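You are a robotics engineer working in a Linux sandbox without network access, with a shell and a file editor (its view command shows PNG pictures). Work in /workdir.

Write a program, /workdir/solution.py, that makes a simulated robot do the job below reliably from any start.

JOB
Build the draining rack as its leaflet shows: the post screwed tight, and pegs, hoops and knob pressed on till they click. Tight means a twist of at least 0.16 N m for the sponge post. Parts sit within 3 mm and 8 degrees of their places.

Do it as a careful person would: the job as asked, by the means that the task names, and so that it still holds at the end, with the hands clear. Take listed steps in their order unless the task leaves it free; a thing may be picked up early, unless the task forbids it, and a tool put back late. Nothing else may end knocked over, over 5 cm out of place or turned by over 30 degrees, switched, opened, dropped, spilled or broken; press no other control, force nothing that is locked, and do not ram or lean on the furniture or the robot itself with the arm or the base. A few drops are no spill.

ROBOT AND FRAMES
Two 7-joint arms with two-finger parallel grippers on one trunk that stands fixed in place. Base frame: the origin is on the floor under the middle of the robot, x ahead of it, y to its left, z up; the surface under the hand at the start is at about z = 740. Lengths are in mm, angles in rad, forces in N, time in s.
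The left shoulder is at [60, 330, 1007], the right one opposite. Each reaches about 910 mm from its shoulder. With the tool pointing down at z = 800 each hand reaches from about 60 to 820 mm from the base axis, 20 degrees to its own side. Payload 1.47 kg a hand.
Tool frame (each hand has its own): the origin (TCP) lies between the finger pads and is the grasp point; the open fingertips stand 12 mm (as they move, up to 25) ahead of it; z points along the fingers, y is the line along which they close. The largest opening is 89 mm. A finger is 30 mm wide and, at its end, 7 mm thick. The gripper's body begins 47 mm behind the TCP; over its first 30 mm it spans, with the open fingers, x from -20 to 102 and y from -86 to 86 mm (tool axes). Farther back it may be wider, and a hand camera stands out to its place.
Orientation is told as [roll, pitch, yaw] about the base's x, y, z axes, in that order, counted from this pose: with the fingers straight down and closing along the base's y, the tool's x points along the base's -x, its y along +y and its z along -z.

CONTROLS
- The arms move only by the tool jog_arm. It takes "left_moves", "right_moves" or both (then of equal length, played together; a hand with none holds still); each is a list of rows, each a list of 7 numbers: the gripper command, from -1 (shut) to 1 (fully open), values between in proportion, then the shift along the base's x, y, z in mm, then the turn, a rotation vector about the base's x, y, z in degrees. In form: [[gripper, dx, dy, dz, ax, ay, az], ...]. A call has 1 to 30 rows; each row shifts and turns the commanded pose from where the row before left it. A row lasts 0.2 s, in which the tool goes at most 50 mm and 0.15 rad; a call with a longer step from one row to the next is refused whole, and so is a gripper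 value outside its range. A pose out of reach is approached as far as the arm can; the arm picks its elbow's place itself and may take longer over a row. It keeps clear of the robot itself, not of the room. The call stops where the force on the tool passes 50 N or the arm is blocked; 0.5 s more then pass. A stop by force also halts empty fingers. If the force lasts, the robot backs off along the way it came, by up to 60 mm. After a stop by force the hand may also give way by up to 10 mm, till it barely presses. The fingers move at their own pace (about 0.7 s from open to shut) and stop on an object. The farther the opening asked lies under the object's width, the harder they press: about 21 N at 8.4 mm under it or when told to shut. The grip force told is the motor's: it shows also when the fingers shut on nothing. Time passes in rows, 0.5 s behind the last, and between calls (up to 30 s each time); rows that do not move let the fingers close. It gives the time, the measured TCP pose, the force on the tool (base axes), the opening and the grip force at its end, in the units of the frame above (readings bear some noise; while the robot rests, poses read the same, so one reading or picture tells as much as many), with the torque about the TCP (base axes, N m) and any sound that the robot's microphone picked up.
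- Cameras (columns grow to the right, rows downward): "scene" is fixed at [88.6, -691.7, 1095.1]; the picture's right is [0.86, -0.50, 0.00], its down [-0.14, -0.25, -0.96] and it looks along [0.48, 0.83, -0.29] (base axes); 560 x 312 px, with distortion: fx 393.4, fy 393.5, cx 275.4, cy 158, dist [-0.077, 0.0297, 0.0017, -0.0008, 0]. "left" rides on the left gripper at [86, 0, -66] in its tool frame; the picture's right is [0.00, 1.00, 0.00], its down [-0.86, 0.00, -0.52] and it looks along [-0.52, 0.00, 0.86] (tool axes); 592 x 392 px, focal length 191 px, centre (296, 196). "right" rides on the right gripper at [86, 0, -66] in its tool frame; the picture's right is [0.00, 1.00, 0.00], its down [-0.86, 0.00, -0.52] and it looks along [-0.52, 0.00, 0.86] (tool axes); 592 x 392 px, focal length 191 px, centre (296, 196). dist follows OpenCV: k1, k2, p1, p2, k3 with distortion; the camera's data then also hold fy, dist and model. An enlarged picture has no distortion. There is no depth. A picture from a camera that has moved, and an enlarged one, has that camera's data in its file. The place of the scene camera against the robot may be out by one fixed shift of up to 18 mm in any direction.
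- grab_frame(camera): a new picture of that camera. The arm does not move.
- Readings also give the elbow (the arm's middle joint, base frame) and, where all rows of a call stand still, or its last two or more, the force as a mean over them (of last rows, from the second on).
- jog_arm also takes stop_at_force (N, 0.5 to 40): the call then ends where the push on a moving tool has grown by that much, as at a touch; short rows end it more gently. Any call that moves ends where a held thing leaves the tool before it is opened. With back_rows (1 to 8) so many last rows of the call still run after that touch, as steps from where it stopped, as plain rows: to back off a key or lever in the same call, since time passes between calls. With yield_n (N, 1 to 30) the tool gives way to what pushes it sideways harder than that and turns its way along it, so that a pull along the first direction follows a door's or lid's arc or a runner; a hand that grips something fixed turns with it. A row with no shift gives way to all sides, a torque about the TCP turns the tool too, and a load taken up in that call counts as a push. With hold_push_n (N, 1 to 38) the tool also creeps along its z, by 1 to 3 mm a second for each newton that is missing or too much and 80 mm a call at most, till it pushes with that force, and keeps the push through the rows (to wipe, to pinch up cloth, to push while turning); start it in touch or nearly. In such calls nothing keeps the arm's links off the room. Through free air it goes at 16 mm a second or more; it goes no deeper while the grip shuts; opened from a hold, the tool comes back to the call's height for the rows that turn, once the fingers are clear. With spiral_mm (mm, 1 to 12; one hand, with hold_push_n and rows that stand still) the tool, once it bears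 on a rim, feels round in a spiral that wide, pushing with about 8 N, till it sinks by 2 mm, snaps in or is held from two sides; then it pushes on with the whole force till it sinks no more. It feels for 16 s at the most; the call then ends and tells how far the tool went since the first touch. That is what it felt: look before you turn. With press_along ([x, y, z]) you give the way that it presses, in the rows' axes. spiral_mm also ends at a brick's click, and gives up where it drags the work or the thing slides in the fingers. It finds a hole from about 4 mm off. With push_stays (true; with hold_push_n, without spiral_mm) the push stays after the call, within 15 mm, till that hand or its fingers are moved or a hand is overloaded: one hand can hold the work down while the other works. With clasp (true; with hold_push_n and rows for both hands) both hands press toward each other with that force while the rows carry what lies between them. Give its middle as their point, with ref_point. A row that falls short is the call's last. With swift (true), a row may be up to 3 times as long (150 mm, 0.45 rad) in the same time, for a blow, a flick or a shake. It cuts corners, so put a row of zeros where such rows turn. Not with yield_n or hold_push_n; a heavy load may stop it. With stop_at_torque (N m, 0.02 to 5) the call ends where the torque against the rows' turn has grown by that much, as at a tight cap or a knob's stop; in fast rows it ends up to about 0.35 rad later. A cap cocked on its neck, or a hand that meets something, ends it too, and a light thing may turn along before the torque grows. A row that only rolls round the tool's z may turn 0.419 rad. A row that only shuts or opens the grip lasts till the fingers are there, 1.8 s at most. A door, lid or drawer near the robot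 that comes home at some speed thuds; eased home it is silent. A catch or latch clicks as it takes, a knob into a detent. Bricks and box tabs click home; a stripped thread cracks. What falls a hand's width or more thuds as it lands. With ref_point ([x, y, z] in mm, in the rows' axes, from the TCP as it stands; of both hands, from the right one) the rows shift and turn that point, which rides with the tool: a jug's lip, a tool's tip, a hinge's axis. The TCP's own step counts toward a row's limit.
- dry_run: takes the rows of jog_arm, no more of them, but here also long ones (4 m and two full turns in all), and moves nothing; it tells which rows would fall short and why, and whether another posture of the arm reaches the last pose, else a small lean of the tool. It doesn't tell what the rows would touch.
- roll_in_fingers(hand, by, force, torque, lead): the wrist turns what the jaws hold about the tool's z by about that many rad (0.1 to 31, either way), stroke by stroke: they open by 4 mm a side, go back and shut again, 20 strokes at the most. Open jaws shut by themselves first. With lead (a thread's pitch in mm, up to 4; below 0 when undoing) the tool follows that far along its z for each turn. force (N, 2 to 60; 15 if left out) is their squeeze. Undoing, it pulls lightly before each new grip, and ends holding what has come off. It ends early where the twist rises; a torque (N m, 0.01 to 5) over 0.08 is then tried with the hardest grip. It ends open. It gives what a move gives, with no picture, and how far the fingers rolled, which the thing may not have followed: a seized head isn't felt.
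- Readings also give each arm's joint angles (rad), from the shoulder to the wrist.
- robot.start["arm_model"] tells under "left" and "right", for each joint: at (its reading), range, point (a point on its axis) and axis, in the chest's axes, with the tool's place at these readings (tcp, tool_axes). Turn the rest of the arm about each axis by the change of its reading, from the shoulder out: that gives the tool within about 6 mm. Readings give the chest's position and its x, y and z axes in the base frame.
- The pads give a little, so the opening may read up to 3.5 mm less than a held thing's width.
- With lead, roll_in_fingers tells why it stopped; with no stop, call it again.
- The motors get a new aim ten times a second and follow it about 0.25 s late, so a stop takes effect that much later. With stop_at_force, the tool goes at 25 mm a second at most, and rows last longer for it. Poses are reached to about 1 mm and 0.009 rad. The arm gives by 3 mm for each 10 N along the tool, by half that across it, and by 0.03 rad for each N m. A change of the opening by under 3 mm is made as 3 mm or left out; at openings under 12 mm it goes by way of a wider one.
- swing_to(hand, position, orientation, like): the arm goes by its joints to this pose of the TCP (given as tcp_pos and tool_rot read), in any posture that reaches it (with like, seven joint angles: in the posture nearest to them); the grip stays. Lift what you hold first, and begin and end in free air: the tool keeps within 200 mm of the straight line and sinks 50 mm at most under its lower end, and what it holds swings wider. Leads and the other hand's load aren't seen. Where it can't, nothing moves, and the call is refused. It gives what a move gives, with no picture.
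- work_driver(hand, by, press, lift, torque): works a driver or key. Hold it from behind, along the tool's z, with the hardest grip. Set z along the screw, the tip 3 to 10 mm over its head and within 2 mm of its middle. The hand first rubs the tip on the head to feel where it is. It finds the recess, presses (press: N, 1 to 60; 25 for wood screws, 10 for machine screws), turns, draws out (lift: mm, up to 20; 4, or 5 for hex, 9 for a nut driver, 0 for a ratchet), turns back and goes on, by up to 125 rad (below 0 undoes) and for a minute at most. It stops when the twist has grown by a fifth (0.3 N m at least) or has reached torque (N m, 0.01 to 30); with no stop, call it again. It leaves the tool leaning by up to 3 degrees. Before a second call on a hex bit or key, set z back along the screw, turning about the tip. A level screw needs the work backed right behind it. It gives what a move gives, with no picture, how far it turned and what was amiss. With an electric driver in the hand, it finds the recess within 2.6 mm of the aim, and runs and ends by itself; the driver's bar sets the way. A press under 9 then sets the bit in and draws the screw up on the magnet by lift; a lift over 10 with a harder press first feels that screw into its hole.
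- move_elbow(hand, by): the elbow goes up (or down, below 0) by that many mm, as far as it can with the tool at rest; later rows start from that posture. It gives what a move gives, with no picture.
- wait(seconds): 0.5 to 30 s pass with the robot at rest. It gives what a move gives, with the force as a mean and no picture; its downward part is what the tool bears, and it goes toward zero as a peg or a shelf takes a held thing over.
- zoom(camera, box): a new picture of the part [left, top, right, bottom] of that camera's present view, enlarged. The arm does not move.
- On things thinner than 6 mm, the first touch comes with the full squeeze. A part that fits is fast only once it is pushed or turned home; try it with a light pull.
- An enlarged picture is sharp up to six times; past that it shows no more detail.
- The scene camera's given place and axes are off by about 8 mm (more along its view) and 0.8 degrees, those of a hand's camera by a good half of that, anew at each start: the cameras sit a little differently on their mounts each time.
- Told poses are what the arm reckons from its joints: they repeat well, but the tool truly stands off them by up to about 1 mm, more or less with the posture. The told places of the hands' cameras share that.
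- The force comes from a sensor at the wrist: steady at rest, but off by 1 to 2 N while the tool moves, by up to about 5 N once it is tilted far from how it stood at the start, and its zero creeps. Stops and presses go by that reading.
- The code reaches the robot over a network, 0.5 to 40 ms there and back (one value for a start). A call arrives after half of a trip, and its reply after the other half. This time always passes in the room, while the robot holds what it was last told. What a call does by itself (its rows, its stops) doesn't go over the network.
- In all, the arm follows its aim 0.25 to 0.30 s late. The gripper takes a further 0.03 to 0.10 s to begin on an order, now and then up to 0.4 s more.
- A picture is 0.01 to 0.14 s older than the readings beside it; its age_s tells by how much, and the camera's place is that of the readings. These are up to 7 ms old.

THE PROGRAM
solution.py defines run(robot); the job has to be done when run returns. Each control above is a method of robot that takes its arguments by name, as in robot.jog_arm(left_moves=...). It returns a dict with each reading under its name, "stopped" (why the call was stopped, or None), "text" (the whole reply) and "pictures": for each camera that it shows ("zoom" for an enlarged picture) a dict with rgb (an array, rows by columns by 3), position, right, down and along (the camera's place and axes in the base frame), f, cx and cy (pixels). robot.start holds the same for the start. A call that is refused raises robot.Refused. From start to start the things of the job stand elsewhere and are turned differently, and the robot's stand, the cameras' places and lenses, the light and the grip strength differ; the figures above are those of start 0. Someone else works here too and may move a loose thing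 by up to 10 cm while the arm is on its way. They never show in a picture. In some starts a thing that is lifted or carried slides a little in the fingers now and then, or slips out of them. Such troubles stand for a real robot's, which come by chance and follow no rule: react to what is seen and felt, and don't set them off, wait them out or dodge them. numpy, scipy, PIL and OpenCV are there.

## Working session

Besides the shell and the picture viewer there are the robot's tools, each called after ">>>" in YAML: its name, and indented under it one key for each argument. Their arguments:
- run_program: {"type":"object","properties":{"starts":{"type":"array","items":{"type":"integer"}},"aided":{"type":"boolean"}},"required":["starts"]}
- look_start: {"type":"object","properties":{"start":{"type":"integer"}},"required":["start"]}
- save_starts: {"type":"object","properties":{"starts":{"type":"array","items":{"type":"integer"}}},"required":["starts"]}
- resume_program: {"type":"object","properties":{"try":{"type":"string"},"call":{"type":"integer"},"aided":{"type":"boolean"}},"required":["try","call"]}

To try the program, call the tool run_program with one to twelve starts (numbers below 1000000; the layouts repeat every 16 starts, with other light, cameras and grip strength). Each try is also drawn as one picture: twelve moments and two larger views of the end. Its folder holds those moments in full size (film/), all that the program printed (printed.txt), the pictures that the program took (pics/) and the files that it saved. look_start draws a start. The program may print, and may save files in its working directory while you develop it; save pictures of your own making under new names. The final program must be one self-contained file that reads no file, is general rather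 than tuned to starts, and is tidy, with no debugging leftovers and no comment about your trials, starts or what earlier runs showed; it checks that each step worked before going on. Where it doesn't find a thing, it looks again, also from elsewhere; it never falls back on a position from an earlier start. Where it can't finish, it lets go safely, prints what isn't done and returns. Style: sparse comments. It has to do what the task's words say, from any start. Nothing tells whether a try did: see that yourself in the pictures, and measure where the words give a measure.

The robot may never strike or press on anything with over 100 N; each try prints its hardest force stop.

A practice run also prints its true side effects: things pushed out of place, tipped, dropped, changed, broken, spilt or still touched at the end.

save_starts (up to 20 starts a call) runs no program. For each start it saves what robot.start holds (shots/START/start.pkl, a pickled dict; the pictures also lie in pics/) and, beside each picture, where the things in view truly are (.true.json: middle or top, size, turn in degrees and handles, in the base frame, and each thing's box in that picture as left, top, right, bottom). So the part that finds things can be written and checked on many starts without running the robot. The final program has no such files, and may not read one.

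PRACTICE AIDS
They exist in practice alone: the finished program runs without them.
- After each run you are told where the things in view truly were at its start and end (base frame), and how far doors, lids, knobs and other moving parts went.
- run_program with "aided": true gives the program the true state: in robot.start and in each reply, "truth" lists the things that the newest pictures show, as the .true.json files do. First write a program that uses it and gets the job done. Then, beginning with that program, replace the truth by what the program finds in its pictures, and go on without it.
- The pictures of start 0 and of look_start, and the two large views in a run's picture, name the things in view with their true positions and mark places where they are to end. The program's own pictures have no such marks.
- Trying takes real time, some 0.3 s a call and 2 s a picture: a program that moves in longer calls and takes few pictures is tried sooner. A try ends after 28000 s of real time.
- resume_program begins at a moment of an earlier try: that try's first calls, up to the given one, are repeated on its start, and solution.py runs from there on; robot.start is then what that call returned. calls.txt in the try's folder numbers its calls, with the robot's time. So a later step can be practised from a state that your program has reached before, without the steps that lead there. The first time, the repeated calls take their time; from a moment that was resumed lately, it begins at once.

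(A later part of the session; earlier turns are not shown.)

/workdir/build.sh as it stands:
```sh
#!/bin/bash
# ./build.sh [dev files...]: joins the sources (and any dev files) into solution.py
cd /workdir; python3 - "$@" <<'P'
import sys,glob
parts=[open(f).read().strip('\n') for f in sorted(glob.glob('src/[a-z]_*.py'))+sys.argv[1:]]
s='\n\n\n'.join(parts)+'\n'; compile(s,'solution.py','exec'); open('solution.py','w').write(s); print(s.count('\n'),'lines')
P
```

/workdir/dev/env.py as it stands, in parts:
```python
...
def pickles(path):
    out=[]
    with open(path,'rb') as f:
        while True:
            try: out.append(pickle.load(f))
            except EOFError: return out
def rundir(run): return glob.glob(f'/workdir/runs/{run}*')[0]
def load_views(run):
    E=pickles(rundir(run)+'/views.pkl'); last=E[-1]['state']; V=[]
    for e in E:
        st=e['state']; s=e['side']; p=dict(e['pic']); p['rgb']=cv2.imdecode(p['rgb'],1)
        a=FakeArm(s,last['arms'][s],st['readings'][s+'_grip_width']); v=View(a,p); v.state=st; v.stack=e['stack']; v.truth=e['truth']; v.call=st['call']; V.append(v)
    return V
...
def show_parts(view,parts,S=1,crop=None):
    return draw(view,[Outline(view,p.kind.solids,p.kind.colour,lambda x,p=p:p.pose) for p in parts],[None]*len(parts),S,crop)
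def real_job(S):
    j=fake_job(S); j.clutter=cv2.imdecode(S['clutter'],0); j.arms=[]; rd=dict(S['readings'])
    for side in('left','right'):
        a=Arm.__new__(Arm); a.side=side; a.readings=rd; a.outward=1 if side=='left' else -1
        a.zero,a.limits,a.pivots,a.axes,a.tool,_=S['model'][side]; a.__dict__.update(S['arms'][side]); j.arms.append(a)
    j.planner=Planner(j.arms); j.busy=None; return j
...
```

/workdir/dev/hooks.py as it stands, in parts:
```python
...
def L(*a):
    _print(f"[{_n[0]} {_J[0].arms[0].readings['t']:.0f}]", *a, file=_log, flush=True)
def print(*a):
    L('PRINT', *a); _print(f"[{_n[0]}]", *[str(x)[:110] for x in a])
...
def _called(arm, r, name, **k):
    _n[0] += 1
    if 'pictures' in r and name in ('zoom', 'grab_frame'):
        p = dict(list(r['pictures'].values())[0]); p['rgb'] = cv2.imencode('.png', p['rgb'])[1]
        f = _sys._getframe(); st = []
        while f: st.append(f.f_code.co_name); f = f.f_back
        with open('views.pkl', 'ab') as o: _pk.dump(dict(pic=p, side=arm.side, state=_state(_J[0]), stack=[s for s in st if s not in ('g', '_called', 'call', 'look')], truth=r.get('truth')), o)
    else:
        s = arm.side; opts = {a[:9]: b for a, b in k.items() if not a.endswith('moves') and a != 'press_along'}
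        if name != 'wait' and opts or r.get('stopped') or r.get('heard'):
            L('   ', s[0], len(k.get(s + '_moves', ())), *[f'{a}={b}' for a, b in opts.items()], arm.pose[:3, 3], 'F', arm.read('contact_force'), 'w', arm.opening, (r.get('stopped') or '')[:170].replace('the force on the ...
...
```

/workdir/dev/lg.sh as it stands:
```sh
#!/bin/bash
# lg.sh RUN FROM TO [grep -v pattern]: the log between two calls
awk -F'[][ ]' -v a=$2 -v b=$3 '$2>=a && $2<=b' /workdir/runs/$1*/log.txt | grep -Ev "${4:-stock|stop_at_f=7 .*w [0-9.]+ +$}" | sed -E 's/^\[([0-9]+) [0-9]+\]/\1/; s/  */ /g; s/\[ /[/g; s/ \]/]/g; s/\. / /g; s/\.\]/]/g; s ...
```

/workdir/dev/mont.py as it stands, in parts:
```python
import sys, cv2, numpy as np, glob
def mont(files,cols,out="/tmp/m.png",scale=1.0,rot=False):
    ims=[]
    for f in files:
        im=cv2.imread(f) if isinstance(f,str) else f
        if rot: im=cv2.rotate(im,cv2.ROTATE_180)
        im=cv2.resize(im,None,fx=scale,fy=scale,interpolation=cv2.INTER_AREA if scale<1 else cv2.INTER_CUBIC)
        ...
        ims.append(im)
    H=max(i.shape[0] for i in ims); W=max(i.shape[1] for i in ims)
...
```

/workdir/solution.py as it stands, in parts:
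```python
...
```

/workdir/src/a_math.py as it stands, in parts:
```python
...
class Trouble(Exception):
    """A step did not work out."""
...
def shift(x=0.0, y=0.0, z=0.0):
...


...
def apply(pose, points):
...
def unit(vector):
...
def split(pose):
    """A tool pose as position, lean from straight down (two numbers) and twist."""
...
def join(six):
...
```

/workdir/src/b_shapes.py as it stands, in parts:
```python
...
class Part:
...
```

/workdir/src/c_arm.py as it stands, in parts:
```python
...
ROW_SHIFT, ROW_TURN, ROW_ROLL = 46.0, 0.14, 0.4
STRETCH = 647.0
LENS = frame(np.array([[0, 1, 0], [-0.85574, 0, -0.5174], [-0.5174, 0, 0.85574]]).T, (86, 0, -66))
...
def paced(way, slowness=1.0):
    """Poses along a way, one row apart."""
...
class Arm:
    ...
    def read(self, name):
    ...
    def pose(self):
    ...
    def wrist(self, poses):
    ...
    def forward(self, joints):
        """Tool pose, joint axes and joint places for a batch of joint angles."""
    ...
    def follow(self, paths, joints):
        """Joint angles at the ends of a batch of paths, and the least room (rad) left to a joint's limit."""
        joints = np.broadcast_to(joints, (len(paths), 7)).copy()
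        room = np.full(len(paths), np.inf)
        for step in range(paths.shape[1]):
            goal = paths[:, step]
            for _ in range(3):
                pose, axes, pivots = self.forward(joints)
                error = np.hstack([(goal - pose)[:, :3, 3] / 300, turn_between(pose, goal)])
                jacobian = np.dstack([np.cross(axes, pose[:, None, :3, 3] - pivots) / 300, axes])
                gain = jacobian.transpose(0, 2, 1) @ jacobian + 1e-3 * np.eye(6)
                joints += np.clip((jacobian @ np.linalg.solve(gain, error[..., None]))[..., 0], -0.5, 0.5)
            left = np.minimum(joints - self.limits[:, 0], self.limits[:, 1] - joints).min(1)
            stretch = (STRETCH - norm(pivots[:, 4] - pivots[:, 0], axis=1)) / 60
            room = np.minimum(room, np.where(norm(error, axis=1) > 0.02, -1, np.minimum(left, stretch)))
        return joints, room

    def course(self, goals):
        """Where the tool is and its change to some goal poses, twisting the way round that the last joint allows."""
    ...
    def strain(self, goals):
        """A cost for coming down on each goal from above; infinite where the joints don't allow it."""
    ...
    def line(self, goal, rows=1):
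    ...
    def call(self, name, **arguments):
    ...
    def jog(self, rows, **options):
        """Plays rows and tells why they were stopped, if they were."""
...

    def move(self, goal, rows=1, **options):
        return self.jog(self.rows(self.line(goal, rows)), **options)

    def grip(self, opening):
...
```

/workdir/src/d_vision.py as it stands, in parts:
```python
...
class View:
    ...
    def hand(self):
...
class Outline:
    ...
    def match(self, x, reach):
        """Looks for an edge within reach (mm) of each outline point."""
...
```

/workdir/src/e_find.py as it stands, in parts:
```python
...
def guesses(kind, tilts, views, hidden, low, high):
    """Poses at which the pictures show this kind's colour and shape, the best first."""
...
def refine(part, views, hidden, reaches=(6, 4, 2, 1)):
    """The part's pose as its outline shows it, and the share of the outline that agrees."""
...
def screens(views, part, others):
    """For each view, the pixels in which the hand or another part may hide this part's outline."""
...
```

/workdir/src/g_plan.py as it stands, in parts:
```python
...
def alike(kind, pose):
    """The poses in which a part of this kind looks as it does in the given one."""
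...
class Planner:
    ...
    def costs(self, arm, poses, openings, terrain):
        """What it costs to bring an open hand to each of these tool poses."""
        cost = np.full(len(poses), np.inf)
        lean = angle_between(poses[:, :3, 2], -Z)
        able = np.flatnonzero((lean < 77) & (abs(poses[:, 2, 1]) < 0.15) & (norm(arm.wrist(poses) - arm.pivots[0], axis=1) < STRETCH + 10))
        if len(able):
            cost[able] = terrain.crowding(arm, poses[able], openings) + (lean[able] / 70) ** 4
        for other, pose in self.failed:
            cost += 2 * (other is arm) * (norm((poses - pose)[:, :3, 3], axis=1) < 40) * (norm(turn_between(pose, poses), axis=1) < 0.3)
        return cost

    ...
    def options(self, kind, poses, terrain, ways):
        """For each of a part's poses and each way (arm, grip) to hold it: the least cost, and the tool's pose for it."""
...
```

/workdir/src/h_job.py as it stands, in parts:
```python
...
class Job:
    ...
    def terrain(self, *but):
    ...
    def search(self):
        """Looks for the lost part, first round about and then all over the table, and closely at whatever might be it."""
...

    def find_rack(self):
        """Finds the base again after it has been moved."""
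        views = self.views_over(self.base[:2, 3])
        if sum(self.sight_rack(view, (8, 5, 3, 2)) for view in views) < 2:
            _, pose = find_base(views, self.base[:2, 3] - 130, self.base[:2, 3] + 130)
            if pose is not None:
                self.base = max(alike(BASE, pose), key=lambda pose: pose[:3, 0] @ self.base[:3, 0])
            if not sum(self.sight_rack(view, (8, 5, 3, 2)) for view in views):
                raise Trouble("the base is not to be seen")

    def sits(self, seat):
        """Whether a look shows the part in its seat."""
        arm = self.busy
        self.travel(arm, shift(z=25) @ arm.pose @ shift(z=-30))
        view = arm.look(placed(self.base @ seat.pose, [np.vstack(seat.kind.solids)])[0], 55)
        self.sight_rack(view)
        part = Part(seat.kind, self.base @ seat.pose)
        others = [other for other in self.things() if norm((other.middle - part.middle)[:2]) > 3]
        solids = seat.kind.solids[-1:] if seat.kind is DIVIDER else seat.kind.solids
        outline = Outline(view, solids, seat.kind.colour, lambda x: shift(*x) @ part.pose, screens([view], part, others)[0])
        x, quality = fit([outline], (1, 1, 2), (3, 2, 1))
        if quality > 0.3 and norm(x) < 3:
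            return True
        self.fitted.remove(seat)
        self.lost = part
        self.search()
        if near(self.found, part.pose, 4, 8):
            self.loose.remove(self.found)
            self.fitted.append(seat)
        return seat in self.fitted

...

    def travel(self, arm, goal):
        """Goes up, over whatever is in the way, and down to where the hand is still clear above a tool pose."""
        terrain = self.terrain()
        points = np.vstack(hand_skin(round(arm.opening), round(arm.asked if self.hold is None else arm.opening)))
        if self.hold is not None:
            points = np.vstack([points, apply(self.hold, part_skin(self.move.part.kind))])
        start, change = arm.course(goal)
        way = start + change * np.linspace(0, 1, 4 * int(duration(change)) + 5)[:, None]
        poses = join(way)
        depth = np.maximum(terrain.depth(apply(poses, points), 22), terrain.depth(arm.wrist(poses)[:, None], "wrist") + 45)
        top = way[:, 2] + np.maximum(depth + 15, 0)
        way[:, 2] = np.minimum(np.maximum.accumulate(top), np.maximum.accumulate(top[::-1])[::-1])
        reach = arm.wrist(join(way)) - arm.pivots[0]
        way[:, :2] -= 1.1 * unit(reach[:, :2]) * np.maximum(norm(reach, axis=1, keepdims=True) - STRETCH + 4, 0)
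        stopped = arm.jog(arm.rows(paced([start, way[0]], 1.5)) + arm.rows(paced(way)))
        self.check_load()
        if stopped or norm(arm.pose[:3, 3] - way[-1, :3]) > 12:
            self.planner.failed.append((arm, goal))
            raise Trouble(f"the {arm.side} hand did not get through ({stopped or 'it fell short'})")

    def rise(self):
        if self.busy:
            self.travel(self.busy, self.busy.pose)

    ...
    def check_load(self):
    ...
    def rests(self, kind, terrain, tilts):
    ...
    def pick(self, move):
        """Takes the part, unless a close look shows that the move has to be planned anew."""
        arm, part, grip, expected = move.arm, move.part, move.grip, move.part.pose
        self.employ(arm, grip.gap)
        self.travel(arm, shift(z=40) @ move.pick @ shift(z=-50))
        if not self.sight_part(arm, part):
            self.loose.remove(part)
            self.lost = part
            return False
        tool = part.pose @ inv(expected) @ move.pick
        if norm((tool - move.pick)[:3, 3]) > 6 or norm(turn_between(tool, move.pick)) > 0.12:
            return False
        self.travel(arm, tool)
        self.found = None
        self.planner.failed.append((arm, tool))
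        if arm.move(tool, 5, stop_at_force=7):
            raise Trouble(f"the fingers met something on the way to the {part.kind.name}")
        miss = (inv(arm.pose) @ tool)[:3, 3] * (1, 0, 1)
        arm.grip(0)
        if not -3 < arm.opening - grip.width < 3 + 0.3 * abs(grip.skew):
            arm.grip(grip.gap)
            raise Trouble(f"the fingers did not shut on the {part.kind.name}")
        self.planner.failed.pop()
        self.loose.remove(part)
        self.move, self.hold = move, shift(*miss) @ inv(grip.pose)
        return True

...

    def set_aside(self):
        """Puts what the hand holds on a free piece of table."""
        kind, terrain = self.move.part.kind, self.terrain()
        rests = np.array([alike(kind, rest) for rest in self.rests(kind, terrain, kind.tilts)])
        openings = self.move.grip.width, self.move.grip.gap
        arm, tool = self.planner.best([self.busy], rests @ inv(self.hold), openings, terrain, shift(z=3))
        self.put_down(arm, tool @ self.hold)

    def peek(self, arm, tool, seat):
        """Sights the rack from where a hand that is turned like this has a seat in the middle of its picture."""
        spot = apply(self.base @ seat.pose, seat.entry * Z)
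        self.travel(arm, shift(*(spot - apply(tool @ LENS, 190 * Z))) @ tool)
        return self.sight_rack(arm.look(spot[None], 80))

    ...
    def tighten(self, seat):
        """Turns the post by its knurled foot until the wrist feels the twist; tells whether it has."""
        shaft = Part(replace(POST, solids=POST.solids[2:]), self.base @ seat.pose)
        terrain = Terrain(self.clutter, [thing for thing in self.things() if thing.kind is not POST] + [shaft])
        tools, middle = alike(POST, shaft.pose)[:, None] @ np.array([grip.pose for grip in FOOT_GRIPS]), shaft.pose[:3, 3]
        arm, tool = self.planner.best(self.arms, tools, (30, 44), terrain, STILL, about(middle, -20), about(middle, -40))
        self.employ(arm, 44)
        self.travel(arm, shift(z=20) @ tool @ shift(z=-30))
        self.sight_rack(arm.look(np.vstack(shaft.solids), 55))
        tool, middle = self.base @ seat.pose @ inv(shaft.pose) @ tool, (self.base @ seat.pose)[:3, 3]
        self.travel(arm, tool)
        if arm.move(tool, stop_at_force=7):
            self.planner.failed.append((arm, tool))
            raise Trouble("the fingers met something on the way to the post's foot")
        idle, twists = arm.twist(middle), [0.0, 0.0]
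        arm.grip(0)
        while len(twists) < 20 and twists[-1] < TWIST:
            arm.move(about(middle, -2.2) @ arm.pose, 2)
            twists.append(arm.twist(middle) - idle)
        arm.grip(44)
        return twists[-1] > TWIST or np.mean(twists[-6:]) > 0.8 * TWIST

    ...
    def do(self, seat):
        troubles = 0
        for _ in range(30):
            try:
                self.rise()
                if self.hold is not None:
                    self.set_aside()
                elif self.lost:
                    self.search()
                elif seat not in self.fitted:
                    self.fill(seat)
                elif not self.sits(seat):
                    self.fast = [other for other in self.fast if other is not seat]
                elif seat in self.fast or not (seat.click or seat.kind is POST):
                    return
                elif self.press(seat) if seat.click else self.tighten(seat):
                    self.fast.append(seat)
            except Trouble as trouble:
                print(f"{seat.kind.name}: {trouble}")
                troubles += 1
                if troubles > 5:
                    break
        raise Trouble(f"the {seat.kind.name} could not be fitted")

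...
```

```bash
cd /workdir && cat > /tmp/a.py <<'E'
exec(open('/workdir/dev/env.py').read())
def swivel(a):
    _,_,p=a.forward(a.read('joint angles')[None]); S,E,W=p[0,0],a.read('elbow'),p[0,4]
    u=unit(W-S); up=unit(Z-u*u[2]); out=np.cross(up,u)*a.outward
    return np.degrees(np.arctan2((E-S)@out,(E-S)@up)), norm(W-S), E, W
for run in ('020_start18','020_start20','018_start16','018_start17','015_start19'):
  try: S=pickles(rundir(run)+'/states.pkl')[0]
  except Exception: pass
  j=real_job(S); o=[]
  for e in pickles(rundir(run)+'/views.pkl')[10:]:
    a=j.arms[e['side']=='right']; a.readings=e['state']['readings']; s,d,E,W=swivel(a)
    if 'sight_part' in e['stack'] or 'insert' in e['stack'] or 'put_down' in e['stack']: o.append('%s%d/%d'%(e['side'][0],s,d/10))
  print(run,' '.join(o))
a=j.arms[0]; print(a.pivots, a.axes)
E
python3 /tmp/a.py
```

```text
020_start18 l0/30 l-12/58 l-13/59 l9/52 l-14/55 l-15/58 r86/59 r71/45 r73/50 l-9/42 l-4/60 r98/58 r47/55 r49/56 l-11/55 l-8/55 l-10/55 l-26/56 l-35/55 l-40/58 l-15/37 l-37/57 l-39/60 l-25/61 l-19/51 r-26/57 r7/56 r9/57 r1/37 r1/38 r3/60 r3/59 r-29/56 r45/50 r45/53
020_start20 l0/53 l-16/43 l-20/48 l-3/38 l-48/55 l-51/55 l-12/54 l-61/50 l-64/52 l-14/41 l-21/44 l-12/48 l-68/52 l-68/54 l-9/38 l-18/55 l-20/55 l-21/42 l-20/37 l-13/38 l58/36 l41/57 l42/57 r2/58 r26/57 r27/59
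018_start16 r8/56 r-31/57 l35/56 l15/48 l-3/28 l14/50 l27/55 l18/47 l11/43 l18/50 l68/60 l78/58 l39/61 l37/61
018_start17 r12/58 r-7/54 r9/57 r-71/64 l-4/36 l-86/47 l-73/18
015_start19 r74/27 r94/36 r62/48 r75/58 r49/25 r58/54 r57/38 r55/39 r59/53 l-20/32 l-21/62 l-23/62 l-25/61
[[  59.8  330.1 1006.8]
 [  59.8  330.1 1006.8]
 [  17.5  361.5 1295. ]
 [  57.3  328.6 1304.5]
 [ 328.3  105.5 1314.9]
 [ 328.3  105.5 1314.9]
 [ 387.1   57.2 1218. ]] [[ 0.    0.   -1.  ]
 [ 0.6   0.8   0.  ]
 [ 0.14 -0.11 -0.98]
 [ 0.64  0.77  0.01]
 [-0.76  0.62  0.19]
 [ 0.63  0.77 -0.  ]
 [-0.    0.    1.  ]]
```

```bash
cd /workdir && python3 - <<'E'
p='src/c_arm.py'; s=open(p).read()
s=s.replace("STRETCH = 647.0","FOLDED, STRETCH = 230.0, 647.0      # from the shoulder to the wrist")
s=s.replace("""            stretch = (STRETCH - norm(pivots[:, 4] - pivots[:, 0], axis=1)) / 60
            room = np.minimum(room, np.where(norm(error, axis=1) > 0.02, -1, np.minimum(left, stretch)))""",
"""            span = norm(pivots[:, 4] - pivots[:, 0], axis=1)
            left = np.minimum(left, np.minimum((STRETCH - span) / 60, (span - FOLDED) / 200))
            room = np.minimum(room, np.where(norm(error, axis=1) > 0.02, -1, left))""")
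s=s.replace("""    def move(self, goal, rows=1""","""    def reaches(self, path):
        \"\"\"Whether the arm would get to the end of a path, if need be after lifting its elbow.\"\"\"
        rows = self.rows(path[np.unique(np.linspace(0, len(path) - 1, 25).round().astype(int))])

        def falls_short():
            return bool(rows) and f" {len(rows)} (" in self.call("dry_run", **{f"{self.side}_moves": rows})["text"]

        if not falls_short():
            return True
        self.call("move_elbow", hand=self.side, by=300)
        return not falls_short()

    def move(self, goal, rows=1""")
open(p,'w').write(s)

p='src/h_job.py'; s=open(p).read()
s=s.replace('''    def travel(self, arm, goal):
        """Goes up, over whatever is in the way, and down to where the hand is still clear above a tool pose."""
''','''    def route(self, arm, goal):
        """A path up, over whatever is in the way, and down to where the hand is still clear above a tool pose."""
''')
old=s[s.index("        stopped = arm.jog(arm.rows(paced([start"):s.index("    def rise(self)")]
s=s.replace(old,'''        return np.concatenate([paced([start, way[0]], 1.5), paced(way)[1:]])

    def travel(self, arm, *goals):
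        """Takes the route to the first of some goals that the arm can get to."""
        stopped = "it would fall short"
        for goal in goals:
            path = self.route(arm, goal)
            if arm.reaches(path):
                stopped = arm.jog(arm.rows(path))
                self.check_load()
                if not stopped and norm((arm.pose - path[-1])[:3, 3]) < 12:
                    return
                break
        self.planner.failed.append((arm, goal))
        raise Trouble(f"the {arm.side} hand did not get through ({stopped or 'it fell short'})")

''')
s=s.replace("self.travel(arm, shift(*(spot - apply(tool @ LENS, 190 * Z))) @ tool)","self.travel(arm, shift(*(spot - apply(tool @ LENS, 190 * Z))) @ tool, shift(z=50) @ tool)")
s=s.replace("self.travel(arm, shift(z=40) @ move.pick @ shift(z=-50))","self.travel(arm, shift(z=40) @ move.pick @ shift(z=-50), shift(z=55) @ move.pick)")
s=s.replace("self.travel(arm, shift(z=25) @ arm.pose @ shift(z=-30))","self.travel(arm, shift(z=25) @ arm.pose @ shift(z=-30), arm.pose)")
s=s.replace("self.travel(arm, shift(z=20) @ tool @ shift(z=-30))","self.travel(arm, shift(z=20) @ tool @ shift(z=-30), tool)")
s=s.replace('''        self.travel(arm, tool)
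        self.found = None
        self.planner.failed.append((arm, tool))
''','''        self.travel(arm, tool)
        self.planner.failed.append((arm, tool))
        end = move.goal @ grip.pose
        if not arm.reaches(np.concatenate([arm.line(tool), self.route(arm, end), [end]])):
            self.planner.failed.append((arm, end))
            return False
        self.found = None
''')
s=s.replace('''        troubles = 0
        for _ in range(30):''','''        troubles, self.planner.failed = 0, []
        for _ in range(30):''')
open(p,'w').write(s)
p='src/g_plan.py'; s=open(p).read()
s=s.replace("(norm((poses - pose)[:, :3, 3], axis=1) < 40)","(norm((poses - pose)[:, :3, 3], axis=1) < 110)")
open(p,'w').write(s)
p='dev/hooks.py'; s=open(p).read()
s=s.replace("""    else:
        s = arm.side;""","""    elif name == 'dry_run':
        if 'short' in r['text']: L('   DRY', len(k[arm.side + '_moves']), r['text'][26:][-170:])
    elif name == 'move_elbow': L('   ELBOW', arm.read('elbow'), arm.read('joint angles'))
    else:
        s = arm.side;""")
s=s.replace("if name != 'wait' and opts or r.get('stopped') or r.get('heard'):","if name != 'wait' and opts and opts != {'stop_at_f': 7} or r.get('stopped') or r.get('heard'):")
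open(p,'w').write(s)
E
./build.sh dev/hooks.py
```

```text
1746 lines
```

>>> run_program:
  starts: [16,17,18,20]

```text
start 16: the program ran to its end; ended at 530 s after 567 calls; force stops 0; side effects: none; picture: runs/022_start16/film.png
truly, at the start (base frame, mm): draining rack base middle [637.0, 6.0, 752.0], turned -92.0 degrees; peg tip middle [421.0, 197.0, 750.0], turned 54.0 degrees; peg tip middle [519.0, 69.0, 750.0], turned -105.0 degrees; peg tip middle [498.0, 203.0, 750.0], turned -26.0 degrees; peg tip middle [523.0, 363.0, 750.0], turned -176.0 degrees; cutlery beaker middle [660.0, -231.0, 780.0], turned -94.0 degrees; cutlery divider middle [514.0, -248.0, 788.0], turned -19.0 degrees; sponge dish middle [572.0, -330.0, 747.0], turned 80.0 degrees; brush hanger middle [501.0, -29.0, 747.0], turned -171.0 degrees; plate hoop middle [552.0, 277.0, 779.0], turned -119.0 degrees; plate hoop middle [675.0, 321.0, 779.0], turned -112.0 degrees; plate hoop middle [674.0, 258.0, 779.0], turned -106.0 degrees; plate hoop middle [632.0, 200.0, 779.0], turned -84.0 degrees; cup peg middle [833.0, 269.0, 750.0], turned 43.0 degrees; cup peg middle [427.0, 68.0, 750.0], turned -108.0 degrees; cup peg middle [412.0, 286.0, 750.0], turned -177.0 degrees
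truly, at the end (base frame, mm): draining rack base middle [637.0, 6.0, 752.0], turned -92.0 degrees; peg tip middle [698.0, 120.0, 833.0], turned 36.0 degrees; peg tip middle [695.0, 29.0, 833.0], turned -47.0 degrees; peg tip middle [696.0, 75.0, 833.0], turned -11.0 degrees; peg tip middle [692.0, -19.0, 833.0], turned -150.0 degrees; cutlery beaker middle [660.0, -231.0, 780.0], turned -94.0 degrees; cutlery divider middle [514.0, -248.0, 788.0], turned -19.0 degrees; sponge dish middle [572.0, -330.0, 747.0], turned 80.0 degrees; brush hanger middle [501.0, -29.0, 747.0], turned -171.0 degrees; plate hoop middle [613.0, 55.0, 791.0], turned 88.0 degrees; plate hoop middle [612.0, 21.0, 791.0], turned -92.0 degrees; plate hoop middle [614.0, 89.0, 791.0], turned -92.0 degrees; plate hoop middle [615.0, 123.0, 791.0], turned -92.0 degrees; cup peg middle [692.0, -18.0, 793.0], turned -70.0 degrees; cup peg middle [694.0, 28.0, 793.0], turned -171.0 degrees; cup peg middle [697.0, 120.0, 793.0], turned -169.0 degrees
[25] cup peg: the right hand did not get through (it would fall short)
[475] plate hoop: the plate hoop has slipped out of the fingers
[493] found plate hoop [634.4 202.5 778.8] [ 0.  0. 10.] False
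[567] sponge post: no sponge post is within reach
[567] sponge post: no sponge post is within reach
[567] sponge post: no sponge post is within reach
[567] sponge post: no sponge post is within reach
[567] sponge post: no sponge post is within reach
[567] sponge post: no sponge post is within reach
[567] Stopped: the sponge post could not be fitted. Not done: sponge post, sponge dish, brush hanger, knob, cutlery beaker, cutlery divider
wall 1154 sim 530

start 17: the program ran to its end; ended at 464 s after 497 calls; force stops 0; side effects: none; picture: runs/022_start17/film.png
truly, at the start (base frame, mm): draining rack base middle [637.0, -20.0, 752.0], turned -91.0 degrees; peg tip middle [451.0, 313.0, 750.0], turned -16.0 degrees; peg tip middle [410.0, 347.0, 750.0], turned 73.0 degrees; peg tip middle [512.0, 212.0, 750.0], turned -100.0 degrees; peg tip middle [561.0, 153.0, 750.0], turned -41.0 degrees; cutlery beaker middle [505.0, -222.0, 780.0], turned 59.0 degrees; cutlery divider middle [734.0, -273.0, 788.0], turned 74.0 degrees; sponge dish middle [406.0, -268.0, 747.0], turned 86.0 degrees; brush hanger middle [440.0, 36.0, 747.0], turned 83.0 degrees; plate hoop middle [587.0, 361.0, 779.0], turned -104.0 degrees; plate hoop middle [662.0, 282.0, 779.0], turned -84.0 degrees; plate hoop middle [643.0, 232.0, 779.0], turned -91.0 degrees; plate hoop middle [674.0, 162.0, 779.0], turned -104.0 degrees; cup peg middle [768.0, 284.0, 750.0], turned -68.0 degrees; cup peg middle [463.0, 196.0, 750.0], turned -139.0 degrees; cup peg middle [381.0, 250.0, 750.0], turned -141.0 degrees
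truly, at the end (base frame, mm): draining rack base middle [637.0, -20.0, 752.0], turned -91.0 degrees; peg tip middle [695.0, 2.0, 833.0], turned -92.0 degrees; peg tip middle [693.0, -43.0, 833.0], turned 162.0 degrees; peg tip middle [695.0, 95.0, 833.0], turned -115.0 degrees; peg tip middle [695.0, 49.0, 833.0], turned -117.0 degrees; cutlery beaker middle [505.0, -222.0, 780.0], turned 59.0 degrees; sponge dish middle [406.0, -268.0, 747.0], turned 86.0 degrees; brush hanger middle [440.0, 36.0, 747.0], turned 83.0 degrees; plate hoop middle [612.0, -5.0, 791.0], turned -91.0 degrees; plate hoop middle [613.0, 63.0, 791.0], turned -91.0 degrees; plate hoop middle [613.0, 97.0, 791.0], turned -91.0 degrees; plate hoop middle [612.0, 29.0, 791.0], turned -91.0 degrees; cup peg middle [693.0, -43.0, 793.0], turned -176.0 degrees; cup peg middle [695.0, 49.0, 793.0], turned -167.0 degrees; cup peg middle [696.0, 95.0, 793.0], turned -177.0 degrees; cup peg middle [694.0, 3.0, 793.0], turned -106.0 degrees
[460] found plate hoop [490.  128.7 778.8] [ 0.  0. 10.] False
[497] sponge post: no sponge post is within reach
[497] sponge post: no sponge post is within reach
[497] sponge post: no sponge post is within reach
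[497] sponge post: no sponge post is within reach
[497] sponge post: no sponge post is within reach
[497] sponge post: no sponge post is within reach
[497] Stopped: the sponge post could not be fitted. Not done: sponge post, sponge dish, brush hanger, knob, cutlery beaker, cutlery divider
wall 1013 sim 464

start 18: the program ran to its end; ended at 517 s after 533 calls; force stops 0; side effects: none; picture: runs/022_start18/film.png
truly, at the start (base frame, mm): draining rack base middle [687.0, -112.0, 752.0], turned -87.0 degrees; peg tip middle [548.0, 149.0, 750.0], turned -41.0 degrees; peg tip middle [645.0, 131.0, 750.0], turned 73.0 degrees; peg tip middle [484.0, 94.0, 750.0], turned 40.0 degrees; peg tip middle [591.0, 191.0, 750.0], turned 1.0 degrees; cutlery beaker middle [686.0, -332.0, 780.0], turned -86.0 degrees; cutlery divider middle [819.0, -404.0, 788.0], turned 55.0 degrees; sponge dish middle [560.0, -329.0, 747.0], turned 162.0 degrees; brush hanger middle [473.0, -316.0, 747.0], turned 72.0 degrees; plate hoop middle [785.0, 256.0, 779.0], turned -78.0 degrees; plate hoop middle [689.0, 191.0, 779.0], turned -82.0 degrees; plate hoop middle [735.0, 131.0, 779.0], turned -80.0 degrees; plate hoop middle [647.0, 64.0, 779.0], turned -84.0 degrees; cup peg middle [449.0, 264.0, 750.0], turned 178.0 degrees; cup peg middle [526.0, 5.0, 750.0], turned 176.0 degrees; cup peg middle [534.0, -141.0, 750.0], turned -100.0 degrees
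truly, at the end (base frame, mm): draining rack base middle [681.0, -114.0, 752.0], turned -90.0 degrees; peg tip middle [737.0, -45.0, 833.0], turned -83.0 degrees; peg tip middle [736.0, -136.0, 833.0], turned 124.0 degrees; peg tip middle [736.0, -89.0, 833.0], turned 51.0 degrees; peg tip middle [736.0, 2.0, 833.0], turned 1.0 degrees; cutlery beaker middle [686.0, -332.0, 780.0], turned -86.0 degrees; cutlery divider middle [819.0, -404.0, 788.0], turned 55.0 degrees; sponge dish middle [560.0, -329.0, 747.0], turned 162.0 degrees; brush hanger middle [473.0, -316.0, 747.0], turned 72.0 degrees; plate hoop middle [654.0, -100.0, 791.0], turned -89.0 degrees; plate hoop middle [654.0, -32.0, 791.0], turned -90.0 degrees; plate hoop middle [654.0, -66.0, 791.0], turned -89.0 degrees; plate hoop middle [654.0, 2.0, 791.0], turned -90.0 degrees; cup peg middle [736.0, -44.0, 793.0], turned -154.0 degrees; cup peg middle [736.0, 3.0, 793.0], turned -139.0 degrees; cup peg middle [737.0, -135.0, 793.0], turned -169.0 degrees
[266] peg tip: the fingers did not shut on the peg tip
[330] peg tip: the fingers did not shut on the peg tip
[533] sponge post: no sponge post is within reach
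[533] sponge post: no sponge post is within reach
[533] sponge post: no sponge post is within reach
[533] sponge post: no sponge post is within reach
[533] sponge post: no sponge post is within reach
[533] sponge post: no sponge post is within reach
[533] Stopped: the sponge post could not be fitted. Not done: sponge post, sponge dish, brush hanger, knob, cutlery beaker, cutlery divider
wall 1081 sim 517

start 20: the program ran to its end; ended at 695 s after 751 calls; force stops 0; side effects: none; picture: runs/022_start20/film.png
truly, at the start (base frame, mm): draining rack base middle [663.0, 52.0, 752.0], turned -91.0 degrees; peg tip middle [476.0, 333.0, 750.0], turned -84.0 degrees; peg tip middle [490.0, 295.0, 750.0], turned -85.0 degrees; peg tip middle [537.0, 182.0, 750.0], turned -70.0 degrees; peg tip middle [540.0, 126.0, 750.0], turned 163.0 degrees; cutlery beaker middle [587.0, -174.0, 780.0], turned -17.0 degrees; cutlery divider middle [824.0, -227.0, 788.0], turned 155.0 degrees; sponge dish middle [477.0, 35.0, 747.0], turned -127.0 degrees; brush hanger middle [500.0, -116.0, 747.0], turned 91.0 degrees; plate hoop middle [725.0, 369.0, 779.0], turned -94.0 degrees; plate hoop middle [703.0, 327.0, 779.0], turned -91.0 degrees; plate hoop middle [587.0, 229.0, 779.0], turned -84.0 degrees; plate hoop middle [709.0, 262.0, 779.0], turned -89.0 degrees; cup peg middle [565.0, 318.0, 750.0], turned -19.0 degrees; cup peg middle [548.0, 397.0, 750.0], turned 140.0 degrees; cup peg middle [453.0, 164.0, 750.0], turned -98.0 degrees
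truly, at the end (base frame, mm): draining rack base middle [648.0, 42.0, 752.0], turned -95.0 degrees; peg tip middle [701.0, 14.0, 832.0], turned -30.0 degrees; peg tip middle [706.0, 60.0, 833.0], turned -30.0 degrees; peg tip middle [710.0, 106.0, 833.0], turned -134.0 degrees; peg tip middle [714.0, 152.0, 833.0], turned 157.0 degrees; cutlery beaker middle [602.0, -51.0, 792.0], turned -22.0 degrees; cutlery divider middle [602.0, -50.0, 804.0], turned 175.0 degrees; sponge dish middle [689.0, -59.0, 810.0], turned -132.0 degrees; brush hanger middle [689.0, -59.0, 851.0], turned 85.0 degrees; plate hoop middle [626.0, 92.0, 791.0], turned -95.0 degrees; plate hoop middle [633.0, 159.0, 791.0], turned -95.0 degrees; plate hoop middle [623.0, 58.0, 791.0], turned -95.0 degrees; plate hoop middle [630.0, 126.0, 791.0], turned -95.0 degrees; cup peg middle [710.0, 106.0, 793.0], turned -144.0 degrees; cup peg middle [702.0, 14.0, 793.0], turned -167.0 degrees; cup peg middle [715.0, 152.0, 793.0], turned -158.0 degrees
[749] The rack is built.
wall 1421 sim 695
```

```bash
cd /workdir && cat > dev/sm.py <<'E'
"""sm.py RUN...: one line for each step"""
import sys,glob,re
for pat in sys.argv[1:]:
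  for d in sorted(glob.glob(f'/workdir/runs/{pat}*')):
    out=[]; 
    for l in open(d+'/log.txt'):
        m=re.match(r'\[(\d+) \d+\] (.*)',l)
        if not m: continue
        c,t=m[1],m[2].strip()
        if t.startswith('STEP'): out.append(f'| {t.split()[1]}@{c}')
        elif t.startswith('MOVE'): x=re.search(r'(left|right) lean (\S+) skew (\S+)',t); out.append(x[1][0]+x[2]+('s' if x[3]!='0' else '')+('' if 'final' in t else '>'))
        elif t.startswith('bear 8'): out.append('.')
        elif t.startswith('bear') and 'snap' not in t and 'click' not in t: out.append('NOCLICK')
        elif t.startswith('TILT'):
            a=[float(v) for v in t[t.rindex('[')+1:-1].split()]; n=(a[0]**2+a[1]**2)**.5
            if n>1: out.append('T%.1f'%n)
        elif t.startswith('PRINT'): out.append('!'+t.split(': ')[-1][-28:].replace(' ','_'))
        elif t in('search','find_rack','press','set_aside','tighten','survey'): out.append(t)
        elif t.startswith('ELBOW'): out.append('E')
    s=' '.join(out).replace(' .','.'); s=re.sub(r'(\S+)( \1)+',r'\1*',s); print(d.split('/')[-1],s)
E
python3 dev/sm.py 022; cat > /tmp/a.py <<'E'
exec(open('/workdir/dev/env.py').read())
for run in ('022_start16','022_start17','022_start18','022_start20'):
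    S=[s for s in pickles(rundir(run)+'/states.pkl') if s['step']==12][0]; j=real_job(S); j.fitted=[STEPS[i] for i in S['fitted']]
    p=[p for p in j.loose if p.kind is POST][0]; seat=j.base@STEPS[12].pose; T=j.terrain(p)
    tools=alike(POST,seat)@GRIPS[POST][0].pose; g=GRIPS[POST][0]
    for a in j.arms:
        c=j.planner.costs(a,tools,(g.width,g.gap),T); print(run,seat[:2,3],a.side,'cost',np.isfinite(c).sum(),c.min(),'strain',np.isfinite(a.strain(tools)).sum())
    r=j.rests(POST,T,POST.tilts[:2]); ways=[(a,g) for a in j.arms for g in GRIPS[POST]]
    cost,_=j.planner.options(POST,[p.pose,*r,seat],T,ways); print(p.middle,np.isfinite(cost).sum(1))
E
python3 /tmp/a.py
```

```text
022_start16 survey | 0@19 r45- E* !hrough_(it_would_fall_short) r65+. | 1@64 r45-. | 2@102 r45-. | 3@141 l55+s> r15+. | 4@198 r30+..... | 5@262 r30+. | 6@294 r30+. | 7@326 l30+...... | 8@401 l0+. | 9@433 l15+. | 10@465 l15+ !s_slipped_out_of_the_fingers*earch !5_778.8]_[_0.__0._10.]_False l15-. | 11@527 l30-. | 12@565 !_sponge_post_is_within_reach* !lery_beaker,_cutlery_divider
022_start17 survey | 0@19 r65+. | 1@57 r45-. | 2@94 l125+> l45-. | 3@151 l90+> l65+. T1.1 | 4@204 l15+. | 5@233 l15+. | 6@261 l15+. | 7@289 l30+. | 8@318 l0+. | 9@351 l0+. | 10@387 l0+. | 11@421 l45+> l0+ search !7_778.8]_[_0.__0._10.]_False l0+. | 12@495 !_sponge_post_is_within_reach* !lery_beaker,_cutlery_divider
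022_start18 survey | 0@19 l65+. | 1@56 l65+. T2.1 | 2@93 l45-.. | 3@143 r65+. | 4@182 l30+. | 5@213 l30+.. | 6@255 r30+ !_did_not_shut_on_the_peg_tip r15+. | 7@301 l0+> r15+ !_did_not_shut_on_the_peg_tip r15+. | 8@363 r15+. | 9@398 l15+. | 10@440 l15+. | 11@477 l15+. | 12@512 find_rack !_sponge_post_is_within_reach* !lery_beaker,_cutlery_divider
022_start20 survey | 0@19 l65+. | 1@55 l65+. | 2@92 l65+. | 3@129 l110+> l65+. | 4@182 l15+. | 5@214 l15+. | 6@242 l15+. | 7@274 l15+. | 8@303 l0+. | 9@337 l0+. | 10@371 l0+. | 11@405 l0+. | 12@439 find_rack r65+> r0+. tighten | 13@559 l45+. | 14@588 l30+*. | 15@629 r15+.... | 16@693 r0+. | 17@720 r30+. !PRINT_The_rack_is_built.
022_start16 [683.02 -90.07] left cost 0 inf strain 0
022_start16 [683.02 -90.07] right cost 24 2.2129867850480864e-32 strain 23
[762.17  31.86 756.12] [ 0 62 71 71 77 60 70 73 77 54 77 73 74 42 77 71 78 47 53 64 57 30 18 64 62 33 15 51 49]
022_start17 [ 685.68 -117.42] left cost 0 inf strain 0
022_start17 [ 685.68 -117.42] right cost 24 1.4163115424307758e-30 strain 0
[754.69  54.13 756.12] [ 0 55 80 78 32 41 77 75 32 51 23 77 69 33 24 79 77 29 51 49 66 43 37 46 66 44 37 47 50]
022_start18 [ 742.44 -205.94] left cost 0 inf strain 0
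022_start18 [ 742.44 -205.94] right cost 24 3.5407788560769383e-31 strain 22
[ 796.15 -203.21  756.12] [  0  66  62  87  79  65  66  88  83  54  69  70 100  85  71  75 102  78  54  90  70  98  74  88  71  99  85  54  37]
022_start20 [711.29 -46.05] left cost 0 inf strain 0
022_start20 [711.29 -46.05] right cost 24 0.0 strain 0
[ 712.8  -242.66  756.12] [38 67 70 76 76 56 68 79 72 54 59 68 80 36 54 72 83 32 53 49 60 31 39 44 67 34 38 51 53]
```

```bash
cd /workdir && cat > /tmp/a.py <<'E'
exec(open('/workdir/dev/env.py').read())
ims=[]
for run in ('022_start16','022_start18'):
    S=pickles(rundir(run)+'/states.pkl')[0]; j=real_job(S); V=load_views(run)[:12]
    p=[p for p in j.loose if p.kind is POST][0]; print(S['leaflet'][:3,3])
    for k in (3,5): ims.append(show_parts(V[k],[p],1))
    hidden=[v.hand() for v in V]
    for sc,pose in guesses(POST,POST.tilts[:1],V,hidden,*j.bounds)[:8]:
        P=Part(POST,pose); P.pose,q=refine(P,V,screens(V,P,j.loose)); print('%.2f %.2f'%(sc,q),P.middle)
mont(ims,2)
E
python3 /tmp/a.py
```

```text
[751.5    8.12 740.  ]
0.72 0.39 [ 750.83 -152.95  756.12]
0.69 0.24 [ 758.86 -114.43  756.12]
0.65 0.30 [761.89 -25.12 756.12]
0.64 0.38 [761.06   1.91 756.12]
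0.63 0.00 [760.5   31.62 756.12]
0.63 0.36 [761.25 144.13 756.12]
0.62 0.24 [762.54  49.7  756.12]
0.62 0.39 [763.02 -93.01 756.12]
[799.72 -83.18 740.  ]
0.76 0.25 [ 803.   -233.36  756.12]
0.72 0.20 [ 803.73 -206.03  756.12]
0.68 0.27 [ 808.23 -252.75  756.12]
0.66 0.27 [803.33 -57.61 756.12]
0.58 0.12 [ 803.17 -184.2   756.12]
0.57 0.32 [799.61 -73.48 756.12]
0.57 0.33 [805.32 -34.83 756.12]
0.56 0.24 [ 810.44 -276.09  756.12]
```

View /tmp/m.png

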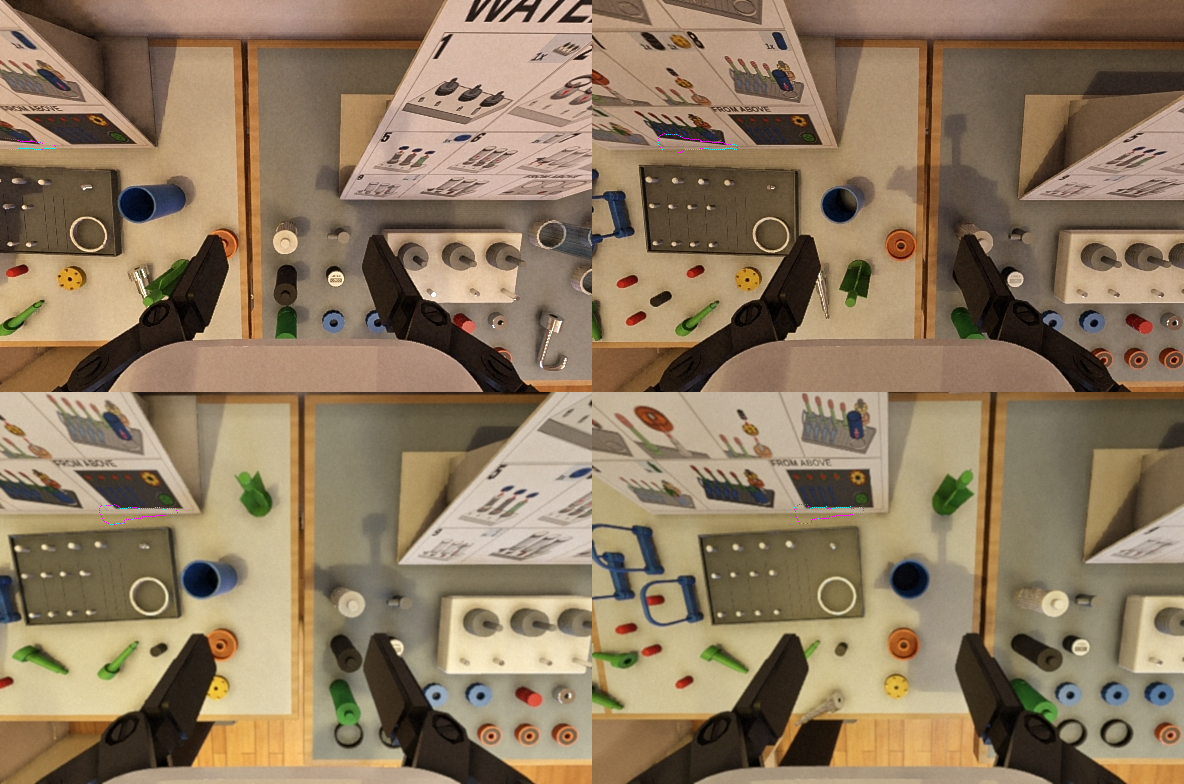

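```bash
cd /workdir && cat > /tmp/a.py <<'E'
exec(open('/workdir/dev/env.py').read())
for run in ('022_start17','022_start16'):
    S=[s for s in pickles(rundir(run)+'/states.pkl') if s['step']==12][0]; j=real_job(S); seat=j.base@STEPS[12].pose
    a=j.arms[1]; goals=(alike(POST,seat)@GRIPS[POST][0].pose)[::4]; print(a.read('joint angles'),a.pose[:3,3],a.read('elbow'))
    start, change = a.course(shift(z=110) @ goals)
    paths = join(start + change[:, None] * np.linspace(0, 1, 9)[1:, None])
    joints, _ = a.follow(paths[:, :-1], a.read("joint angles"))
    q,room=a.follow(np.stack([paths[:, -1], shift(z=55) @ goals, goals], 1), joints); print(np.c_[q,room]); print(norm(a.wrist(goals)-a.pivots[0],axis=1),norm(a.wrist(shift(z=110)@goals)-a.pivots[0],axis=1))
E
python3 /tmp/a.py; dev/lg.sh 022_start16 19 27;  dev/lg.sh 022_start16 198 262 'insert|TOUCH| [0-9.]+:-?[0-9]+\(';  dev/lg.sh 022_start16 326 400 'insert|TOUCH| [0-9.]+:-?[0-9]+\('; dev/lg.sh 022_start18 255 335 'insert|TOUCH| [0-9.]+:-?[0-9]+\('
```

```text
[ 1.06  0.62 -1.98  2.11 -2.56 -1.35  2.  ] [ 330.1  -450.41  998.86] [ 175.8 -220.  1258.1]
[[-0.15  1.91 -1.23  0.17 -1.66 -1.95 -0.88 -1.  ]
 [ 0.12  1.46 -1.05  0.23 -1.89 -1.88 -2.27 -1.  ]
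 [ 0.53  1.24 -1.52  0.72 -1.77 -1.74  2.68 -1.  ]
 [ 0.44  1.31 -1.61  0.58 -1.8  -1.88  1.68 -1.  ]
 [ 0.17  1.62 -1.57 -0.03 -1.46 -1.79  1.17 -1.  ]
 [-0.27  1.95 -1.51  0.   -1.41 -1.98  0.31 -1.  ]]
[588.96 588.96 588.96 588.96 588.96 588.96] [611.77 611.77 611.77 611.77 611.77 611.77]
[-2.48  0.96  2.38  2.46 -0.61  1.5   0.21] [ 330.93 -450.12  999.68] [ -90.9 -492.9 1205. ]
[[-2.34 -0.97  2.41  1.19  0.63  1.21  1.68  0.45]
 [-2.31 -1.    2.34  1.18  0.7   1.23  0.6   0.44]
 [-2.33 -0.98  2.37  1.18  0.67  1.22 -0.43  0.44]
 [-0.15  1.05  0.92  1.17 -0.81  1.28 -0.81  0.42]
 [-0.2   1.13  1.07  1.16 -0.95  1.34 -1.81  0.41]
 [-0.24  1.23  1.25  1.15 -1.13  1.44 -2.81  0.17]]
[595.97 595.97 595.97 595.97 595.97 595.97] [618.64 618.64 618.64 618.64 618.64 618.64]
19 STEP 0 cup peg
19 MOVE cup peg [412.7 287.4 754] right lean 45- skew 0 cost 3.6 final
20 DRY 17 other arm; short by 44.0 mm and 0.052 rad; no clear posture reaches the last pose from here; it does with the tool turned by [-0.017, 0.262,
21 ELBOW [-78.9 -333 1269.9] [-0.1 -0.7 -0.3 2.5 -0.2 1.3 -0.2]
22 DRY 17 other arm; short by 44.0 mm and 0.052 rad; no clear posture reaches the last pose from here; it does with the tool turned by [-0.017, 0.262,
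23 DRY 17 ther arm; short by 45.0 mm and 0.052 rad; no clear posture reaches the last pose from here; it does with the tool turned by [0.157, 0.017, 0
24 ELBOW [-78.8 -333.9 1269.9] [-0.1 -0.7 -0.3 2.5 -0.2 1.3 -0.2]
25 DRY 17 ther arm; short by 45.0 mm and 0.052 rad; no clear posture reaches the last pose from here; it does with the tool turned by [0.157, 0.017, 0
25 PRINT cup peg: the right hand did not get through (it would fall short)
25 MOVE cup peg [412.7 287.4 754] right lean 65+ skew 0 cost 3.3 final
198 sight_rack q 0.85 n 321 [-1.6 -1.5 -0.8 0.1]
198 TILT q 0.92 [0 -0 0.1] [0.1 -0.4]
198 sits q 0.87 n 97 [-0.1 -0.2 0.5]
198 STEP 4 peg tip
198 MOVE peg tip [422.5 195.8 749.2] right lean 30+ skew 0 cost 3.2 final
201 sight_part q 0.97 n 116 [-2.1 1.6]
206 grip 0 16.0 27.9 [418.9 193.2 773.6] [-0.3 -0.6 -0.1]
209 sight_rack q 0.69 n 230 [1 2.3 0.1 -0.1]
213 sight_load q 0.83/0.83 [-1.5 0 0.2] [-0 -0.5 -0]
221 bear 8 [0.1 -0 12.4 -0.2 0.2] -> [0.2 -0.1 12.4 -0.2 0] F [0.1 0 0.7] 
230 bear 8 [2.1 0.1 12.6 0.5 0] -> [2.4 0.2 12.2 0.3 -0.5] F [0.4 0.2 0.7] 
239 bear 8 [1.5 -1.1 12.4 0.3 0.2] -> [0.9 -1.1 12.4 0.5 0.7] F [0 -0.1 1] 
248 bear 8 [-0.1 -2.4 12.3 -0.1 0.3] -> [0.1 -1.7 12.4 0.2 0.3] F [0 -0.6 1.4] 
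256 bear 8 [-1.8 -0.4 0.4 -0.1 -0.1] -> [-1.5 -0.2 0.4 0.1 0] F [0.1 0.3 1.4] 
257 grip 32 32.4 0.2 [695.6 117.4 855] [0 -0.9 -0.1]
262 sight_rack q 0.69 n 298 [-0.3 -1.2 0.2 0]
262 sits q 0.90 n 100 [0.3 -0.5 0.4]
262 STEP 5 peg tip
262 MOVE peg tip [499.7 202.8 749.2] right lean 30+ skew 0 cost 3.2 final
326 sight_rack q 0.66 n 533 [0.9 -0.3 -0.1 -0.1]
326 sits q 0.87 n 102 [1.2 0.5 -0.3]
326 STEP 7 peg tip
326 MOVE peg tip [521.8 363.2 749.2] left lean 30+ skew 0 cost 3.5 final
331 sight_part q 0.97 n 116 [0.2 0.5]
336 grip 0 15.6 27.7 [518.3 365.6 772.8] [-0.9 -0.7 0.2]
339 sight_rack q 0.60 n 579 [3.1 -0.7 0.1 0]
343 sight_load q 0.81/0.81 [-0.7 0 0.2] [0 -0.7 0]
350 bear 8 [-0.1 -0.2 12.4 0.1 -0.1] -> [-0.2 -0.2 12.2 0.5 -0.3] F [-0.4 -0.1 1.2] 
358 bear 8 [1.6 -0.8 12 0.1 0.1] -> [2.2 -0.9 12.1 -0.2 -0.1] F [-0.2 0.1 0.5] 
366 bear 8 [1 -2.4 12.1 0.1 0.2] -> [1.4 -1.8 12 -0.1 0] F [-0.3 -0.2 0.8] 
374 bear 8 [-0.4 -1.9 12.3 -0.1 -0] -> [-0.5 -1.7 12.3 0.2 -0.2] F [0.5 -0.1 1.1] 
382 bear 8 [-1.3 -0.2 12.5 -0.1 0.2] -> [-1.3 -0.2 12.5 0.1 0.1] F [0 0.3 1.5] 
395 bear 8 [-0.5 2.2 10 0.1 -0] -> [0.1 2.3 0.3 0.1 -0] F [-0.5 1.1 1.5] 
396 grip 32 32.8 0.2 [688.5 -18.8 855.7] [-1.3 -0.3 1]
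255 sight_rack q 0.69 n 522 [-0.6 -0.1 -0.1 -0.1]
255 sits q 0.79 n 103 [1 -0.4 -0.4]
255 STEP 6 peg tip
255 MOVE peg tip [486 94.9 749.2] right lean 30+ skew 0 cost 3.5 final
260 sight_part q 0.97 n 113 [-0.7 -1.2]
265 grip 0 15.5 28.0 [480.2 94 771.9] [2.2 1.7 -1.2]
266 grip 32 32.8 0.1 [480.2 93.9 771.8] [1.8 1.3 -2.3]
266 PRINT peg tip: the fingers did not shut on the peg tip
268 MOVE peg tip [485.3 93.7 749.2] right lean 15+ skew 0 cost 3.0 final
271 sight_part q 0.96 n 98 [1.1 0.8]
276 grip 0 16.0 27.7 [483.9 94.6 770.5] [0.6 0.8 -1.1]
279 sight_rack q 0.74 n 813 [-0.8 1.2 0.9 0.1]
283 sight_load q 0.81/0.81 [-0 -0.1 0.2] [0 -0.7 0]
295 bear 8 [0.5 -0.2 8.5 0.3 0.1] -> [0.5 0.4 0.2 0.3 0.3] F [-0.6 -1.4 0] 
296 grip 32 32.0 0.1 [741.7 -85.9 853.4] [1 0.6 -1.3]
301 sight_rack q 0.77 n 865 [0.1 -0.1 0.3 -0]
301 sits q 0.87 n 101 [0.2 0.3 -0.1]
301 STEP 7 peg tip
301 MOVE peg tip [646.9 130.8 749.2] left lean 0+ skew 0 cost 6.2 [518 -26 740]
306 sight_part q 0.96 n 100 [-2 -2.9]
311 grip 0 16.0 27.7 [644.4 127.7 768.1] [-0.1 -0.6 0.2]
311 put_down
314 sight_load q 0.62/0.77 [-0.5 0 -0.3] [0 0.6 0]
317 grip 32 32.0 0.0 [517.9 -26.9 768] [-0.3 -0.1 0.5]
319 MOVE peg tip [518 -26 749.2] right lean 15+ skew 0 cost 3.3 final
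324 sight_part q 0.96 n 99 [0.4 -0.9]
329 grip 0 15.5 27.9 [516.5 -26 771.7] [1.3 0.2 1.3]
330 grip 32 32.8 0.2 [515.7 -25.5 770.6] [1.1 0.9 -0.8]
330 PRINT peg tip: the fingers did not shut on the peg tip
332 MOVE peg tip [518.4 -26.9 749.2] right lean 15+ skew 0 cost 3.0 final
```

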